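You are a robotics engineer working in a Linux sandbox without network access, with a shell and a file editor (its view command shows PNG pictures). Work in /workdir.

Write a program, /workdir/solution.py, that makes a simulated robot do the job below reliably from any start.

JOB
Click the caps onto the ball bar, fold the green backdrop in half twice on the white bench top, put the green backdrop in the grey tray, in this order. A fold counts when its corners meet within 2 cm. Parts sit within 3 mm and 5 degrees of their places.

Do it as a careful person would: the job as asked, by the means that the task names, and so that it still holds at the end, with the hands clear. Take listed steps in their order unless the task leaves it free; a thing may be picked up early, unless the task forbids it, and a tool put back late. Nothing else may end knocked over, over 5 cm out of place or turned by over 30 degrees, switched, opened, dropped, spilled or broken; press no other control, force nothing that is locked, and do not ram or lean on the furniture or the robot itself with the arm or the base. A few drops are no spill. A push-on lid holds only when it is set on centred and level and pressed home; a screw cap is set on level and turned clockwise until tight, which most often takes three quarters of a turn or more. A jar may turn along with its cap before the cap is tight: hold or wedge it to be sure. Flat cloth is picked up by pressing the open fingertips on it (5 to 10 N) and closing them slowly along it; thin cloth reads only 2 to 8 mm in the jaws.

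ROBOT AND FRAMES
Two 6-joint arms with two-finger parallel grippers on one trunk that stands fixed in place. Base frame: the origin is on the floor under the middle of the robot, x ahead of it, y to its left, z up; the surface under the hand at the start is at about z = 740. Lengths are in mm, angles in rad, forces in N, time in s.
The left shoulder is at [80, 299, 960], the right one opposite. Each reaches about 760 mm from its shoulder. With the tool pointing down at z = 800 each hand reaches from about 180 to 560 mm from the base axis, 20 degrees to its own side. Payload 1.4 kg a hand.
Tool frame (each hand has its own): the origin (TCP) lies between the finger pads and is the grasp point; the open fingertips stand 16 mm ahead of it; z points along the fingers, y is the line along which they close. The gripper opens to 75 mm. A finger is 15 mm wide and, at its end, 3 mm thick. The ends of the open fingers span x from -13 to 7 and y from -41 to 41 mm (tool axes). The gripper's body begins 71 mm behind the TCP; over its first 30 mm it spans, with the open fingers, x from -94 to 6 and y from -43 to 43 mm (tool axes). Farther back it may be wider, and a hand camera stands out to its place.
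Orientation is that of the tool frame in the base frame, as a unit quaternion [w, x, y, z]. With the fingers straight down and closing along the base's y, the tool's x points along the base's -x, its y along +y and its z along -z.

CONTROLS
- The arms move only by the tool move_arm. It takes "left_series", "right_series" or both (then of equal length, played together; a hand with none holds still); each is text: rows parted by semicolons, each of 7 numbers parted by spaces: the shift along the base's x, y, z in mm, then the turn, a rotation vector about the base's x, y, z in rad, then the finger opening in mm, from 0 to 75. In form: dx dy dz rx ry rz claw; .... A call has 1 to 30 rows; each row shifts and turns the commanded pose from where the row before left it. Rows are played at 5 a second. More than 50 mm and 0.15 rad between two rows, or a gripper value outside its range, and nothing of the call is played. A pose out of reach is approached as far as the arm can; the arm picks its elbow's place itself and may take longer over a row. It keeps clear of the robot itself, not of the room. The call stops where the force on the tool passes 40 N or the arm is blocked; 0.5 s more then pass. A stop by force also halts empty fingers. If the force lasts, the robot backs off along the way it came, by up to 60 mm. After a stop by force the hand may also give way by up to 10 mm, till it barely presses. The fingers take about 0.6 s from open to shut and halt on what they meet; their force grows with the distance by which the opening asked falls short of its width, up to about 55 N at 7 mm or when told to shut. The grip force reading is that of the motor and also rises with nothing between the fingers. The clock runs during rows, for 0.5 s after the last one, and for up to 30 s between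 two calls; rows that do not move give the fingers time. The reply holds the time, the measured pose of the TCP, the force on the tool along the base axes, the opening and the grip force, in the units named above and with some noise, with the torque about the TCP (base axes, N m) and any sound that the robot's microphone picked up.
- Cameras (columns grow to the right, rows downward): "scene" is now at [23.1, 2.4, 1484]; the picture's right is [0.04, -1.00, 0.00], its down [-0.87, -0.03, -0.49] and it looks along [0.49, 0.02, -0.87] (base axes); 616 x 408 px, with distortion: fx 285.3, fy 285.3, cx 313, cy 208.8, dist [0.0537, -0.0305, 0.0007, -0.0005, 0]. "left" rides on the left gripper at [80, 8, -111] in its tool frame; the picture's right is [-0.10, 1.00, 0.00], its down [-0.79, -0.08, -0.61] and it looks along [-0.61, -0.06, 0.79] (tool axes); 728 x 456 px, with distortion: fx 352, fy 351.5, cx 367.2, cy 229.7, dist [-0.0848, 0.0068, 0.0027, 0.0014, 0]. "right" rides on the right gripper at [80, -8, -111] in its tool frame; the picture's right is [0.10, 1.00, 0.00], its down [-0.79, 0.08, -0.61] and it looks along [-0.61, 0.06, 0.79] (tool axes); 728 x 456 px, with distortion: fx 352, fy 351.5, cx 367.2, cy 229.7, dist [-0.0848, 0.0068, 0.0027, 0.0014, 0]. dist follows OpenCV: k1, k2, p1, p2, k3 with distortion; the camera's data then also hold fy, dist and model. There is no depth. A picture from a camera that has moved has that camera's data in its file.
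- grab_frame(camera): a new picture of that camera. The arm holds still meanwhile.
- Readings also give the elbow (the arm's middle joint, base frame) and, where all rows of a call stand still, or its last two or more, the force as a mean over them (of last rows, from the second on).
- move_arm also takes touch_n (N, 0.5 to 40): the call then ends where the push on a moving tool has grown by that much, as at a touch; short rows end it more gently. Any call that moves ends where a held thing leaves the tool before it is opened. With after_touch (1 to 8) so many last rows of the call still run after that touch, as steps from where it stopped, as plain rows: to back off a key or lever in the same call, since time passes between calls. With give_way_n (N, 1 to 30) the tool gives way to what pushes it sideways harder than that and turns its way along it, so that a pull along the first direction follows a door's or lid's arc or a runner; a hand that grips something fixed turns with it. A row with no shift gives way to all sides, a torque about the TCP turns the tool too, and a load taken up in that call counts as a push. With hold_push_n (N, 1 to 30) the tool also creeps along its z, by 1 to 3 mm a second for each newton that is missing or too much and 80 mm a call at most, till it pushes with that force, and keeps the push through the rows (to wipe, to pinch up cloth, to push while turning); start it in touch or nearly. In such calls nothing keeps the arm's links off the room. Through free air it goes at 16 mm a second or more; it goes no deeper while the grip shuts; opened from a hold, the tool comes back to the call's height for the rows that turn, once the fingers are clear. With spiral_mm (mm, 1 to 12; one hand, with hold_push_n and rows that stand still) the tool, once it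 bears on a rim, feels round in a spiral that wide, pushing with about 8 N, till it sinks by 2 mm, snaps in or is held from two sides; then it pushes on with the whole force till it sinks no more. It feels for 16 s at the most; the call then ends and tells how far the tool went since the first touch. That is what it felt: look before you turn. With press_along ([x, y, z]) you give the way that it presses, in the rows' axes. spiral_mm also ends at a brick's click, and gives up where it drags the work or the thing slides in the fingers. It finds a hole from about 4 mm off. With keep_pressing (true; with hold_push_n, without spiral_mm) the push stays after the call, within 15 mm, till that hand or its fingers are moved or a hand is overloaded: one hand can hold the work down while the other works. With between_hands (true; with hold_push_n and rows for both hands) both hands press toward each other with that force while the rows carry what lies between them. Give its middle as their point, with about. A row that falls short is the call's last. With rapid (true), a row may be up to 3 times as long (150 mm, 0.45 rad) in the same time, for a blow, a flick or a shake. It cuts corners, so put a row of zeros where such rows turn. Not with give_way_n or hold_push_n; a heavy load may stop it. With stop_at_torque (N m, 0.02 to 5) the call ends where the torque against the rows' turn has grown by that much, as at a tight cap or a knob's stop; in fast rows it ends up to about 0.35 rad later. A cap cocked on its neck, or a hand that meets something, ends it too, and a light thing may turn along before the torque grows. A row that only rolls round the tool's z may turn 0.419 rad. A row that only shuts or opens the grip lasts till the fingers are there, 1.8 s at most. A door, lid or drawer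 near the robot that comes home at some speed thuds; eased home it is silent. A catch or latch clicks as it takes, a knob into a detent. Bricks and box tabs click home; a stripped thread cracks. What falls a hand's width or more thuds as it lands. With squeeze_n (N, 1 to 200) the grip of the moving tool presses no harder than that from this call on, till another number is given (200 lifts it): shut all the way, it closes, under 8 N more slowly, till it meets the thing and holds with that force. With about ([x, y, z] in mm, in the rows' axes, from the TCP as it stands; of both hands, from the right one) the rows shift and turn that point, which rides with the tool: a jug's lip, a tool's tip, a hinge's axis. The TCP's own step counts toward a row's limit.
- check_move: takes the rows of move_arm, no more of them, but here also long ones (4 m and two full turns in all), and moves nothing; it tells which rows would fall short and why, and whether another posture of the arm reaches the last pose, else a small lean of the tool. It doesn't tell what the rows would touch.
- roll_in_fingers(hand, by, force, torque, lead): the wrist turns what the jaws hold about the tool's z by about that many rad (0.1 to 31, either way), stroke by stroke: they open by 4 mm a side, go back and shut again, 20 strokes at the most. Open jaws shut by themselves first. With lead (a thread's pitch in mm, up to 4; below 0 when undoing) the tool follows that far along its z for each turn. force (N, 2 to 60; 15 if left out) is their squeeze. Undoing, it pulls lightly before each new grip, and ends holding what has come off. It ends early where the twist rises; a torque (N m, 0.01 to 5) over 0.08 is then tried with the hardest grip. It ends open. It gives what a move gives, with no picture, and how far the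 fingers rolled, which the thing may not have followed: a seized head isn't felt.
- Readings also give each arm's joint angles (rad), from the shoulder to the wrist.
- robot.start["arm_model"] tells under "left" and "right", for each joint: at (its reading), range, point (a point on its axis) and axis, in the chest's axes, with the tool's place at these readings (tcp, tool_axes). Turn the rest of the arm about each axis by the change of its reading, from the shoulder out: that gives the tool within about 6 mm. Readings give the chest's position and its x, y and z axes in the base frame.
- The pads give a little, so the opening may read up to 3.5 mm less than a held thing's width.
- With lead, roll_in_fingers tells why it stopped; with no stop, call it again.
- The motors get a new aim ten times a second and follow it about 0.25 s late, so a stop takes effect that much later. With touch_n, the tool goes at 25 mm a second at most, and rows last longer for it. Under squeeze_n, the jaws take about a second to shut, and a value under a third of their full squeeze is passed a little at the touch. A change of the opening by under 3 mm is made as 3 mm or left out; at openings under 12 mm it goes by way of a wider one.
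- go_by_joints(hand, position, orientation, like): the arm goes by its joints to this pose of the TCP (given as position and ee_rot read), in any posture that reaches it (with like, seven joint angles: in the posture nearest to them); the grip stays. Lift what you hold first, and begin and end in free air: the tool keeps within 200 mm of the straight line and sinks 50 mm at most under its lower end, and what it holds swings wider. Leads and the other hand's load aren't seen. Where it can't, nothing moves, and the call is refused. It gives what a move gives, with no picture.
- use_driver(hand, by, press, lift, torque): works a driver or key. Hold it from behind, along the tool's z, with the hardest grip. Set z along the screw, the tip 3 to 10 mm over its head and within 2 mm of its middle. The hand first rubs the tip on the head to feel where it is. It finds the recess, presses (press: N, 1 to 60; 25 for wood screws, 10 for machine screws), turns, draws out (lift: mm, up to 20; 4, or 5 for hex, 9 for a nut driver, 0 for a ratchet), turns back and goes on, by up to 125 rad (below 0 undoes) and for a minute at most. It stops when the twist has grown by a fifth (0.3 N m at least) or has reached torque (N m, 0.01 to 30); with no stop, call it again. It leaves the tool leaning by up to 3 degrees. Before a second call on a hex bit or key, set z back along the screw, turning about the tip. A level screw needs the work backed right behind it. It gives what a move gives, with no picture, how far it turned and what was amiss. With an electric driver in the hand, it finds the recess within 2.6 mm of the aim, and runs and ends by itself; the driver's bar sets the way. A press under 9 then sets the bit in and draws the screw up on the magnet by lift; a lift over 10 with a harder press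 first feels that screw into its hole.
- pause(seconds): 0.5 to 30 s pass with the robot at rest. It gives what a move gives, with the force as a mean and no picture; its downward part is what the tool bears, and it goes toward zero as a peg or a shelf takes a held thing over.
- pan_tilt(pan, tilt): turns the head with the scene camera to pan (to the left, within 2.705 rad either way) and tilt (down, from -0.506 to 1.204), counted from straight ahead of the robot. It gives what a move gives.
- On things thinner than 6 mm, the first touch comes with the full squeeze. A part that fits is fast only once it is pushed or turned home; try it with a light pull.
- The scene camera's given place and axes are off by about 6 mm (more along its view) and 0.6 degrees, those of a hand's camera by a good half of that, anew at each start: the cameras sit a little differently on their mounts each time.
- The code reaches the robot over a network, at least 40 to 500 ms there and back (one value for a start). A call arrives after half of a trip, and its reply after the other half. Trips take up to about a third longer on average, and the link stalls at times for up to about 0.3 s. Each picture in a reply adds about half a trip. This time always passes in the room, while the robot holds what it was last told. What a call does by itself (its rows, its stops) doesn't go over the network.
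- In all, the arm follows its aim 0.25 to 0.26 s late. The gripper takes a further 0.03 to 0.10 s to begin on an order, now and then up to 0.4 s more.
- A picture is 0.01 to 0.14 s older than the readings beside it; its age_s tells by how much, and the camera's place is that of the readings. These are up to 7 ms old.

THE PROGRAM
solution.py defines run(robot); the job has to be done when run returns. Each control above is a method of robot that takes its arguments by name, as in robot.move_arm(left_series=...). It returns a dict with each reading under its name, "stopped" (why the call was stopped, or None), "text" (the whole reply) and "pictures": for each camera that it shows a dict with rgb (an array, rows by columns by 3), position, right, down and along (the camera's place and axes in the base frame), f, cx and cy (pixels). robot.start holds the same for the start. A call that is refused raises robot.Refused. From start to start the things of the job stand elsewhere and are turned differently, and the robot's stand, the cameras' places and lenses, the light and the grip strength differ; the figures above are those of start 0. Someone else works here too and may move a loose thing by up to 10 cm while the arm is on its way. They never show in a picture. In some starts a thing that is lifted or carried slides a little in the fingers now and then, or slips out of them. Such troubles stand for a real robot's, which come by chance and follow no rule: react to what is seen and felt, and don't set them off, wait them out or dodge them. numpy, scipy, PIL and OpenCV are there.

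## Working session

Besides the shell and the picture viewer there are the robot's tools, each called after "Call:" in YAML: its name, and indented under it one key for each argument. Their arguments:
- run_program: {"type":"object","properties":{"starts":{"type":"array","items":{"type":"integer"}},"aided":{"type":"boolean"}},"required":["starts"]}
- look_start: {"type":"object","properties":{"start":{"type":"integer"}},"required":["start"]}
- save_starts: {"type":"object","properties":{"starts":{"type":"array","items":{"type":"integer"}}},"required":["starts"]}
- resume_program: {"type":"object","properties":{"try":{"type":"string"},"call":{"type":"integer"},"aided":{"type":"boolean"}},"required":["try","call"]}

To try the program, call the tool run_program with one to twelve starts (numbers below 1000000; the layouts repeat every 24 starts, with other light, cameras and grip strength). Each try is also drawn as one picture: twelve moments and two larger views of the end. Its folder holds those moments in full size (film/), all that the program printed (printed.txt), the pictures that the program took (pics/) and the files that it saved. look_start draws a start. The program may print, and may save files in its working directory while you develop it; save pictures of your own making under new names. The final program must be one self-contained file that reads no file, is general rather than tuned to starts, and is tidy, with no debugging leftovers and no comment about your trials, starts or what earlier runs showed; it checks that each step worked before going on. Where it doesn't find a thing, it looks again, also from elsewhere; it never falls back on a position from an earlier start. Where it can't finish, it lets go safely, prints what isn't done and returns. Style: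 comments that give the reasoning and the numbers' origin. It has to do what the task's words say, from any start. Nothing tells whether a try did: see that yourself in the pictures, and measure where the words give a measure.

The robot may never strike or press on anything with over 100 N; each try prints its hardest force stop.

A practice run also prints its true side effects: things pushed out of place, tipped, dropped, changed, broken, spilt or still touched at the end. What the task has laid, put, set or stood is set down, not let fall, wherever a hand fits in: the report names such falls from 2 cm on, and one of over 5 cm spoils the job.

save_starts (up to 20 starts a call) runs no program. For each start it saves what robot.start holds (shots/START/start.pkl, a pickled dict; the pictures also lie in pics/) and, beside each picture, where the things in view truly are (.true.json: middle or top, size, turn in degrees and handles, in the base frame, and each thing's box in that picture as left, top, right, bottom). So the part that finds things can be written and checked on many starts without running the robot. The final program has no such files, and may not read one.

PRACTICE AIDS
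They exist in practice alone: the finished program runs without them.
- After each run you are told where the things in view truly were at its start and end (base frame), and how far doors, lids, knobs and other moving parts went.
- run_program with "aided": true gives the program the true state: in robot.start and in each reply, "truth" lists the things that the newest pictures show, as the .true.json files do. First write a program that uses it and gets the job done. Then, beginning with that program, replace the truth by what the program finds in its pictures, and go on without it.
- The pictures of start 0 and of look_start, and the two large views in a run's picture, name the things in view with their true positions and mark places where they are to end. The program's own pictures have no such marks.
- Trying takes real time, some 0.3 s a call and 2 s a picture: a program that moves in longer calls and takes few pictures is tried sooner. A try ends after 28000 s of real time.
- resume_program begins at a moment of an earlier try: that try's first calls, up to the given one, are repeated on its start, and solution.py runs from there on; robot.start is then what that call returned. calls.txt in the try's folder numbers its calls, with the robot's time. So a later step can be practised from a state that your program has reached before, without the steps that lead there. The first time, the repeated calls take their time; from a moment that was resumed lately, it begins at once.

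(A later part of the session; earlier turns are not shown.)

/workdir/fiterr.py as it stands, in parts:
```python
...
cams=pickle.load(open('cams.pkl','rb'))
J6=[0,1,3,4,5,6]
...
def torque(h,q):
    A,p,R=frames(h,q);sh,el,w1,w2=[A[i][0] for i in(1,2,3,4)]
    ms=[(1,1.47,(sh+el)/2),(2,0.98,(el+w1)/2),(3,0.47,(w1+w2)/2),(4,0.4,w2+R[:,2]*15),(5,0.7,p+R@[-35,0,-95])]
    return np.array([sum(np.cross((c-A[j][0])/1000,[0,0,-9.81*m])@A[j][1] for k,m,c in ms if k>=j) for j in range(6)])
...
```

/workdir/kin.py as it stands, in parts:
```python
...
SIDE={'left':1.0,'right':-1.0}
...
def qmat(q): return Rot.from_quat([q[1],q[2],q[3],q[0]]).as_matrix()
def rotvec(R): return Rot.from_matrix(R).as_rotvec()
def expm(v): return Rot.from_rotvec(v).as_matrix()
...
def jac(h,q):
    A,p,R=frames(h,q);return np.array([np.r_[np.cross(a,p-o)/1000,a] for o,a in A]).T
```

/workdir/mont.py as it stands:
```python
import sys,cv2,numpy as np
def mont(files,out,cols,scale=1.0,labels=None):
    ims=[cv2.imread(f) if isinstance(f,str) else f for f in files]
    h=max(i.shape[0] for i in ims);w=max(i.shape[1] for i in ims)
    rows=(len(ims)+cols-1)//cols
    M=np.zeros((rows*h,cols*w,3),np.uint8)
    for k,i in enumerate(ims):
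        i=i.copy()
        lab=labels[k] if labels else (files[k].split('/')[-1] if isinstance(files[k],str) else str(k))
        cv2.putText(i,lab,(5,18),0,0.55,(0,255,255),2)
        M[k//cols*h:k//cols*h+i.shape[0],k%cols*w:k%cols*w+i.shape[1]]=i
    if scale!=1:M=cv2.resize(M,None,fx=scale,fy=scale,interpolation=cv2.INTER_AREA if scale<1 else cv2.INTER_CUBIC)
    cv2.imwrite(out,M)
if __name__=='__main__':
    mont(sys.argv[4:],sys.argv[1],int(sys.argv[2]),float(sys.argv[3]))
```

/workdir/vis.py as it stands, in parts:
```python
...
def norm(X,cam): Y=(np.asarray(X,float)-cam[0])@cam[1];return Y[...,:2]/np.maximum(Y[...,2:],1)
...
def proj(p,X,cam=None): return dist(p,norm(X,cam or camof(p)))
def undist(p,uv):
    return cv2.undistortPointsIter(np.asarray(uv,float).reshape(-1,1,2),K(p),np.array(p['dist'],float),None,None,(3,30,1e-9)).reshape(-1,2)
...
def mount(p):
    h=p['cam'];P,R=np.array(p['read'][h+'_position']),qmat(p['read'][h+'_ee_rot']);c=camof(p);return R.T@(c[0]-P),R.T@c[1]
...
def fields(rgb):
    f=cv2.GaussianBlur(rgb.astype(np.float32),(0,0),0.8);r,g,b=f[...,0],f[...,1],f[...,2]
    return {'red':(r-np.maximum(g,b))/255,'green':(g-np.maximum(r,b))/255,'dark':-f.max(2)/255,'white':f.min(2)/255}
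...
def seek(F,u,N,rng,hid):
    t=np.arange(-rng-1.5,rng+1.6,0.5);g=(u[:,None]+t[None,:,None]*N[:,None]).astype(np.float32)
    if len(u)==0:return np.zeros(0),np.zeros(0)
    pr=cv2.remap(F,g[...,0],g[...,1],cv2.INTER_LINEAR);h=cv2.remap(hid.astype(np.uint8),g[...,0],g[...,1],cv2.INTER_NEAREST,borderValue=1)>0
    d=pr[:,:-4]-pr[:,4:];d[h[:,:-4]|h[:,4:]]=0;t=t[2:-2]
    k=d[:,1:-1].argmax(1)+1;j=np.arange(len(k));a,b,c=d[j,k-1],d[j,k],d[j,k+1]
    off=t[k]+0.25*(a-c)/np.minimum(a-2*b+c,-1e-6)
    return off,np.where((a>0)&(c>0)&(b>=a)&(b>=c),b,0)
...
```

```bash
cd /workdir; cat $(ls -d runs/* | tail -1)/log.txt
```

```text
steps
0.0 [-0.44 -1.03  0.71  1.03 -0.99 -0.47] 8.2
0.3 [-0.43 -0.98  0.75  0.81 -0.97 -0.46] 9.2
0.6 [-0.06 -0.81  0.81  0.75 -0.58 -0.12] 10.2
0.9 [ 0.32 -0.1   0.78  0.8  -0.3   0.02] 11.2
1.2 [ 0.57 -0.01  0.81  0.83 -0.15  0.49] 12.2
1.5 [0.82 0.39 0.68 0.97 0.29 0.83] 13.2
1.8 [1.13 0.48 1.1  0.86 0.6  0.89] 14.2
2.1 [1.41 0.77 1.5  0.92 0.89 1.51] 15.3
2.4 [2.02 1.25 1.85 1.23 1.32 1.66] 16.3
2.4 [2.06 1.33 1.92 1.34 1.52 1.81] 17.3
2.1 [2.05 1.27 1.99 1.22 1.54 1.92] 18.3
1.8 [1.91 1.32 1.85 1.29 1.42 1.9 ] 19.5
1.5 [1.74 1.27 1.88 1.31 1.41 1.84] 20.5
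1.2 [1.7  1.29 1.8  1.36 1.41 1.8 ] 21.5
0.9 [1.65 1.28 1.76 1.41 1.41 1.87] 22.6
0.6 [1.24 1.18 1.72 1.29 1.29 1.45] 23.6
0.3 [0.76 1.13 1.67 1.25 1.27 1.09] 24.6
0.0 [0.43 1.14 1.34 1.17 1.05 0.65] 25.6
-0.3 [0.3  1.01 1.1  0.83 0.91 0.51] 26.6
-0.6 [-0.13  1.13  0.44  0.6   0.49 -0.03] 27.8
-0.9 [-0.39  0.96  0.37  0.11  0.21 -0.27] 28.9
-1.2 [-0.87  0.07  0.31 -0.6  -0.09 -0.52] 30.0
-1.5 [-1.16  0.06  0.25 -0.68 -0.36 -0.79] 31.0
-1.8 [-1.34 -0.04 -0.43 -0.77 -0.76 -1.05] 32.0
-2.1 [-1.51 -0.66 -0.41 -1.35 -1.01 -1.32] 33.0
-2.4 [-1.93 -0.86 -0.61 -1.55 -1.39 -1.81] 34.0
pause [-1.93 -1.   -0.63 -1.65 -1.48 -1.8 ]
pause [-2.02 -1.01 -0.7  -1.69 -1.61 -1.88]
pause [-1.93 -1.   -0.83 -1.68 -1.45 -1.69]
dither [-0.25  1.5   1.61 -1.88 -1.68 -1.01] [ 0.02  1.14  0.12 -0.32 -0.05  0.09] [ 0.3  -0.37 -7.22]
dither [-0.68 -0.95 -1.13  2.09  0.46  1.17] [-0.2  -0.02 -0.23  0.23  0.41  0.15] [0.71 2.15 1.17]
dither [-0.14  1.61  0.83 -1.18  1.68  0.26] [ 0.03  0.93  0.25 -0.27  0.69  0.21] [-0.51  1.77 -6.48]
dither [ 0.23 -1.15 -0.46 -1.07 -1.45 -1.47] [ 0.09  0.04 -0.18 -0.09 -0.2  -0.08] [ 1.31 -1.16  0.48]
dither [-0.24  0.3   1.67  0.94  1.08  1.08] [0.02 0.12 0.06 0.08 0.05 0.08] [-0.82  0.07 -1.02]
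dither [ 0.32  1.96 -1.1  -0.7   1.36  0.9 ] [-0.01  0.03  0.39 -0.16  0.24  0.06] [-1.51  0.85 -1.67]
dither [-0.34  1.64  0.69  1.23 -0.37  0.93] [ 0.02  0.1   0.07 -0.04 -0.02  0.13] [-0.33 -0.21 -0.81]
dither [-0.4  -1.19  0.31  0.69  1.3  -0.65] [ 0.05  0.04  0.09 -0.03  0.06  0.  ] [-0.51 -0.04 -0.59]
ff [-4.64  0.07 -9.98  4.18 -1.71 -0.72] [-0.01 -0.09  0.21  0.21 -0.03 -0.41] [-1.9   0.58 -0.46]
ff [ 1.57 -5.88  1.56  6.24  2.03  0.58] [-0.18  0.47  0.14 -0.05  0.02  0.02] [-0.56  1.22 -3.26]
ff [ 0.77  7.07  8.92 -5.25  0.7   6.16] [0.01 0.09 0.22 0.03 0.03 0.12] [-1.61  0.24 -1.12]
ff [ 4.39  0.17 -2.58 -0.06  1.22  1.86] [ 0.01 -0.08 -0.03 -0.25  0.08  0.32] [ 1.38 -0.42  0.34]
ff [-6.98 -2.49  2.12 -4.34  2.31  1.38] [ 0.15  0.62  0.19 -0.15  0.19  0.21] [-1.56 -0.27 -4.09]
ff [ 6.49 -9.26  0.4  10.26 -7.15  0.33] [-0.21  0.05  0.57  0.08 -0.04  0.18] [-3.12  1.58 -2.35]
ff [-0.73  9.64 -9.56 -1.95  9.34 -8.66] [ 0.17  0.04  0.18 -0.21 -0.11  0.1 ] [-0.39 -1.36 -1.  ]
ff [-4.38 -4.59 -2.48 -0.63 -3.6  -2.96] [-0.11  0.55  0.33 -0.35 -0.08 -0.16] [-0.42  0.65 -4.69]
ff [ 2.27 -5.67  5.34  2.71 -6.5   9.92] [-0.19  0.55  0.02  0.1   0.12 -0.07] [-0.46  1.6  -3.05]
ff [-7.64  3.39  5.42 -4.51  2.19 -7.12] [-0.04  0.1   0.24 -0.41 -0.1  -0.22] [ 0.22  0.11 -1.57]
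```

```bash
cd /workdir
cat > fitfing.py <<'E'
from vis import *;import pickle
from mont import mont
NOM={}
for h in SIDE:
    A=[]
    for s in range(24):
        st=pickle.load(open(f'shots/{s}/start.pkl','rb'));p=dict(st['pictures'][h],cam=h,read=st);m=mount(p);A.append(np.r_[m[0],m[1].T.ravel()])
    A=np.array(A);np.set_printoptions(precision=4);print(h,A.mean(0),A.std(0)[:6]);np.set_printoptions(precision=2);a=A.mean(0);u,_,v=np.linalg.svd(a[3:].reshape(3,3).T);NOM[h]=(a[:3],u@v)
p=pickle.load(open('shots/0/start.pkl','rb'))['pictures']['left'];m=NOM['left']
def bp(uv,ax,val):
    d=m[1]@np.r_[undist(p,[uv])[0],1];return m[0]+d*(val-m[0][ax])/d[ax]
F=lambda *uv:bp(uv,0,7.5)
# each segment runs clockwise round the gripper as the left camera sees it
S=[(bp((205,431),2,-62),bp((141,358),2,-62)),(F(154,326),F(244,236)),(F(251,228),F(273,195)),(F(276,192),F(280,192.5)),(bp((286.7,222),1,-37.5),bp((286,390),1,-39)),
   (bp((292,396.5),2,-70),bp((375,393),2,-70)),(bp((402,350.5),2,-62),bp((474,344.5),2,-62)),(bp((478,338),1,39),bp((459.5,203),1,37.5)),(F(461,177.7),F(464.5,177.5)),(F(467,180),F(492,209.5)),(F(499,216),F(586,286)),(F(598,299),F(629,346)),(bp((633,362),2,-69),bp((586,429),2,-69))]
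S=np.array(S);NS=np.array([8,12,6,3,14,6,6,14,3,6,12,6,8])
def pts(S): return np.vstack([np.linspace(a,b,n) for (a,b),n in zip(S,NS)]),np.vstack([[b-a]*n for (a,b),n in zip(S,NS)])
def mv(m,x): return m[0]+x[:3],expm(x[3:6])@m[1]
def fitone(p,h,S,Fd):
    X,T=pts(S);sg=SIDE[h];X=X*[1,sg,1];T=T*[1,sg,1];x=np.zeros(7)
    for rng in(22,12,5,3,2):
        c=mv(NOM[h],x);u=proj(p,X,c);e=proj(p,X+T*.01,c)-u;N=sg*np.stack([e[:,1],-e[:,0]],1);N/=np.linalg.norm(N,axis=1)[:,None]
        off,st=seek(Fd,u,N,rng,np.zeros(Fd.shape,bool));ok=st>.08;U=u+off[:,None]*N
        r=least_squares(lambda x:np.r_[(((proj(p,X,mv(NOM[h],x))-U)*N).sum(1)+x[6])[ok],x[:3]/3,x[3:6]/.008,x[6]/.3],x,loss='cauchy',f_scale=max(rng/4,.7),x_scale=[1,1,1,.003,.003,.003,1]);x=r.x
    return x,X,U,N,ok,r
if __name__=='__main__':
    data=[]
    for s in range(24):
        st=pickle.load(open(f'shots/{s}/start.pkl','rb'))
        for h in SIDE:data.append((s,h,st['pictures'][h],fields(st['pictures'][h]['rgb'])['dark']))
    for it in range(5):
        fits=[fitone(p,h,S,Fd) for s,h,p,Fd in data]
        xs=np.array([f[0]*([1,1,1,1,1,1,1] if d[1]=='left' else [1,-1,1,-1,1,-1,1]) for f,d in zip(fits,data)])
        print(it,'mean',xs.mean(0)*[1,1,1,57,57,57,1],'std',xs.std(0)*[1,1,1,57,57,57,1],'rms',np.mean([np.median(np.abs(f[5].fun)) for f in fits]),min(f[4].sum() for f in fits))
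        mean=xs.mean(0)
        def res(dS):
            X0,_=pts(S+dS.reshape(S.shape));r=[]
            for (s,h,p,_),(x,X,U,N,ok,_) in zip(data,fits):
                r.append((((proj(p,X0*[1,SIDE[h],1],mv(NOM[h],x))-U)*N).sum(1)+x[6])[ok])
            return np.r_[np.concatenate(r),dS/.3]
        S=S+least_squares(res,np.zeros(S.size),loss='cauchy',f_scale=.7,max_nfev=6).x.reshape(S.shape)
        S=(S-m[0]-mean[:3])@expm(mean[3:6])+m[0]
    for f,d in zip(fits,data):
        if d[0] in(0,1,3) and d[1]=='left':print(d[0],f[0]*[1,1,1,57,57,57,1],np.sqrt(np.diag(np.linalg.inv(f[5].jac.T@f[5].jac)))*[1,1,1,57,57,57,1])
    print(np.round(S.reshape(-1,6),1).tolist());pickle.dump(S,open('fing.pkl','wb'))
    print(sorted(round(float(np.percentile(np.abs(f[5].fun),80)),2) for f in fits)[-8:])
E
time python3 fitfing.py
```

```text
left [  80.3905    7.6804 -110.7214   -0.0975    0.9952   -0.0002   -0.7868   -0.0772   -0.6124   -0.6095   -0.0596    0.7905] [0.3614 0.2778 0.1582 0.0011 0.0001 0.0012]
right [  80.6553   -7.7065 -110.9249    0.0974    0.9952   -0.0003   -0.787     0.0769   -0.6122   -0.6092    0.0598    0.7907] [0.5229 0.5406 0.1836 0.001  0.0001 0.001 ]
0 mean [ 0.89  1.31 -0.37 -0.2   0.03 -0.1   0.71] std [2.32 2.   3.02 0.25 0.22 0.19 0.38] rms 0.30092876126741674 12
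1 mean [ 0.07 -0.12 -0.12 -0.    0.01 -0.05  0.71] std [2.26 2.19 2.81 0.25 0.21 0.39 0.23] rms 0.12060909825549508 5
2 mean [-0.06  0.04  0.17 -0.   -0.01  0.01  0.69] std [2.28 2.14 3.01 0.24 0.22 0.37 0.25] rms 0.11743532688266634 44
3 mean [ 0.01  0.11 -0.16  0.02  0.01  0.04  0.66] std [2.27 2.04 2.8  0.21 0.23 0.2  0.32] rms 0.11770676032121936 3
4 mean [-0.04  0.03  0.17  0.   -0.01  0.01  0.64] std [2.29 2.04 3.03 0.21 0.24 0.2  0.33] rms 0.11620131426091208 46
0 [-0.6  -2.29  0.62 -0.01 -0.18 -0.19  0.74] [0.22 0.64 0.18 0.14 0.12 0.22 0.18]
1 [-0.17  2.14  0.52 -0.41  0.08 -0.27  0.69] [0.25 0.68 0.17 0.15 0.12 0.23 0.17]
3 [-1.54  1.99  3.26  0.31  0.2  -0.09  0.61] [0.23 0.62 0.18 0.14 0.12 0.22 0.17]
[[-39.1, -61.3, -61.6, 5.8, -61.0, -61.9], [6.7, -61.2, -52.3, 6.6, -45.3, -14.1], [6.7, -43.9, -9.6, 6.5, -40.2, 12.4], [6.2, -39.7, 14.4, 6.1, -37.8, 13.6], [-10.2, -39.2, 16.1, -55.0, -40.9, -39.1], [-0.4, -19.9, -69.7, -0.4, 0.1, -69.7], [6.6, 7.1, -63.1, 5.7, 24.4, -62.6], [-39.3, 37.2, -30.1, -2.8, 35.0, 9.3], [6.3, 36.6, 13.6, 6.6, 38.0, 13.7], [6.6, 38.7, 11.6, 6.6, 42.6, -9.7], [6.7, 43.5, -13.9, 6.9, 57.5, -47.6], [6.4, 58.8, -52.2, 6.2, 59.0, -66.5], [3.1, 60.4, -68.4, -33.5, 60.3, -68.4]]
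[0.3, 0.3, 0.3, 0.3, 0.31, 0.34, 0.4, 0.64]
real	0m16.581s
user	0m16.738s
sys	0m0.533s
```

```bash
cd /workdir
cat > fiterr2.py <<'E'
from fiterr0 import *
from fitfing import NOM
FM={0:[-0.6,-2.29,0.62,-0.01,-0.18,-0.19],1:[-0.17,2.14,0.52,-0.41,0.08,-0.27],3:[-1.54,1.99,3.26,0.31,0.2,-0.09]}
groups=dict(off=[3]*6,k=[.001,.2,.2,1,1,.001],bl=[.2]*6,fl=[3]*3,base=[.001,.001,3],tilt=[.3,.3],gain=[2]*6,frot=[.5]*3,sg=[.001,.001,.001,.5,.5,.5])
def run(s,use):
    D=pickle.load(open(f'runs/005_start{s}/data.pkl','rb'))
    Q=[ik('left',np.array(p['read']['left_position']),qmat(p['read']['left_ee_rot'])) for p in D['pics']]
    QC=[ik('left',*p['cmd']['left']) for p in D['pics']];Qm=np.mean(Q,0)
    T=np.array([torque('left',q) for q in Q]);T[:,1:3]-=5;S=np.array([np.clip((qc-q)[J6]/np.radians([.3,.7,.7,.7,.7,.5]),-1,1) for q,qc in zip(Q,QC)])
    m0=NOM['left'];fm=np.array(FM[s]);m=(m0[0]+fm[:3]+[.5,.8,1],expm(np.radians(fm[3:]))@m0[1])
    sig=np.concatenate([groups[g] for g in use])
    def un(x):
        d={g:np.zeros(len(v)) for g,v in groups.items()};i=0
        for g in use:n=len(groups[g]);d[g]=x[i:i+n]*sig[i:i+n];i+=n
        return d
    def pred(d,i):
        q=Q[i].copy();q[J6]+=np.radians(d['off']+d['k']*T[i]+d['bl']*S[i]+d['gain']*(Q[i]-Qm)[J6]+d['sg']*np.tanh(T[i]/.05));p,R=fk('left',q)
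        B=expm(np.radians(np.r_[d['tilt'],0]));o=np.array([60,300,900.]);p=o+B@(p-o)+d['base'];R=B@R
        return p+R@(m[0]+d['fl']),R@expm(np.radians(d['frot']))@m[1]
    Ls=[np.linalg.cholesky(np.linalg.inv(C*2+np.diag([.3**2]*3+[.001**2]*3))).T for cam,M,rms,C in cams[s]]
    def res(x):
        d=un(x);r=[]
        for i,(cam,M,rms,C) in enumerate(cams[s]):
            c=pred(d,i);r.append(Ls[i]@np.r_[c[0]-cam[0],rotvec(c[1]@cam[1].T)])
        return np.r_[np.concatenate(r),x]
    r=least_squares(res,np.zeros(len(sig)),loss='soft_l1',max_nfev=15);d=un(r.x)
    print(s,'cost %.0f'%r.cost,' '.join(f'{g}{d[g]}' for g in use if g not in('bl',)))
for use in (['off','k','bl'],['off','k','bl','fl'],['off','k','bl','base'],['off','k','bl','gain'],['off','k','bl','frot','sg'],['off','k','bl','fl','base','tilt','gain','frot']):
    for s in(0,1,3):run(s,use)
E
sed -n '1,/^for s in/p' fiterr.py | head -n -1 > fiterr0.py; sed -i 's/^if __name__.*/if __name__=="__main__":/' fitfing.py; python3 fiterr2.py | tail -18
```

```text
0 cost 164 off[-0.58  2.57 -2.6   3.32 -0.09  0.23] k[-0.   -0.21  0.1  -0.14 -1.68 -0.  ]
1 cost 112 off[-0.41  0.01  0.02  0.66 -0.26  0.48] k[-0.   -0.04 -0.03  0.43 -1.33 -0.  ]
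3 cost 73 off[ 0.86  0.44 -0.67  1.16  2.15  2.91] k[-0.   -0.03  0.02  0.54 -0.46 -0.  ]
0 cost 149 off[-0.57  2.21 -3.27  4.2  -0.08  0.23] k[ 0.   -0.18 -0.11  0.49 -0.86 -0.  ] fl[0.02 0.18 4.56]
1 cost 112 off[-0.42  0.01  0.05  0.62 -0.26  0.47] k[-0.   -0.04 -0.01  0.4  -1.38 -0.  ] fl[-0.1  -0.05 -0.18]
3 cost 69 off[ 0.88  0.47 -0.79  1.23  2.15  2.94] k[ 0.   -0.03 -0.01  0.59 -0.36 -0.  ] fl[0.46 0.23 0.23]
0 cost 164 off[-0.58  2.51 -2.76  3.52 -0.09  0.22] k[-0.   -0.2   0.08 -0.11 -1.69 -0.  ] base[ 0.   -0.   -0.94]
1 cost 112 off[-0.41 -0.03 -0.07  0.77 -0.26  0.48] k[-0.   -0.04 -0.06  0.47 -1.33 -0.  ] base[ 0.    0.   -0.62]
3 cost 73 off[ 0.86  0.4  -0.76  1.28  2.15  2.92] k[ 0.   -0.03  0.    0.55 -0.48 -0.  ] base[ 0.  -0.  -0.6]
0 cost 149 off[-0.58  2.52 -2.67  3.42 -0.1   0.26] k[-0.   -0.09  0.44 -1.09 -0.64 -0.  ] gain[-0.36 -0.45  0.51 -0.67  0.45  0.07]
1 cost 103 off[-0.43 -0.18 -0.02  0.73 -0.3   0.46] k[ 0.    0.13 -0.04  0.25  0.27 -0.  ] gain[ 0.02 -1.08  0.3   0.1   0.93  0.08]
3 cost 71 off[ 0.85  0.45 -0.72  1.23  2.14  2.91] k[ 0.   -0.03  0.17  0.23 -0.66 -0.  ] gain[-0.02  0.27  0.28 -0.03 -0.12 -0.  ]
0 cost 155 off[-0.53  2.51 -2.54  3.27 -0.04  0.09] k[ 0.   -0.21  0.16 -0.25 -1.58 -0.  ] frot[ 0.09 -0.02 -0.15] sg[ 0.    0.    0.    0.04 -0.05 -0.39]
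1 cost 94 off[-0.41  0.04  0.02  0.6  -0.26  0.33] k[ 0.   -0.03 -0.06  0.04 -1.22 -0.  ] frot[ 0.08 -0.09 -0.12] sg[ 0.    0.   -0.    0.2  -0.06 -0.15]
3 cost 68 off[ 0.87  0.41 -0.66  1.16  2.15  2.79] k[-0.   -0.03 -0.02  0.22 -0.57 -0.  ] frot[ 0.02  0.03 -0.13] sg[ 0.    0.   -0.    0.1   0.04 -0.05]
0 cost 125 off[-0.52  1.3  -3.54  4.67  0.05  0.3 ] k[ 0.   -0.03  0.15 -0.63 -0.25 -0.  ] fl[ 0.85 -0.06  3.47] base[ 0.    0.   -2.23] tilt[-0.03  0.8 ] gain[-0.21 -0.83  0.48 -0.96  0.73  0.05] frot[-0.  -0.1 -0. ]
1 cost 85 off[-0.45  1.6  -0.37  0.7  -0.2   0.41] k[-0.    0.14  0.01  0.23  0.29 -0.  ] fl[ 0.48 -0.16  0.65] base[0.   0.   0.76] tilt[-0.4  -1.41] gain[-0.18 -1.34  0.37  0.18  0.08  0.07] frot[ 0.02 -0.01  0.  ]
3 cost 63 off[ 0.88  0.77 -0.97  1.35  2.25  2.87] k[ 0.   -0.01  0.13  0.33  0.41 -0.  ] fl[ 0.83 -0.1   0.28] base[ 0.   -0.   -0.27] tilt[-0.12 -0.26] gain[-0.09  0.12  0.31  0.03  0.24 -0.01] frot[ 0.01 -0.03 -0.05]
```

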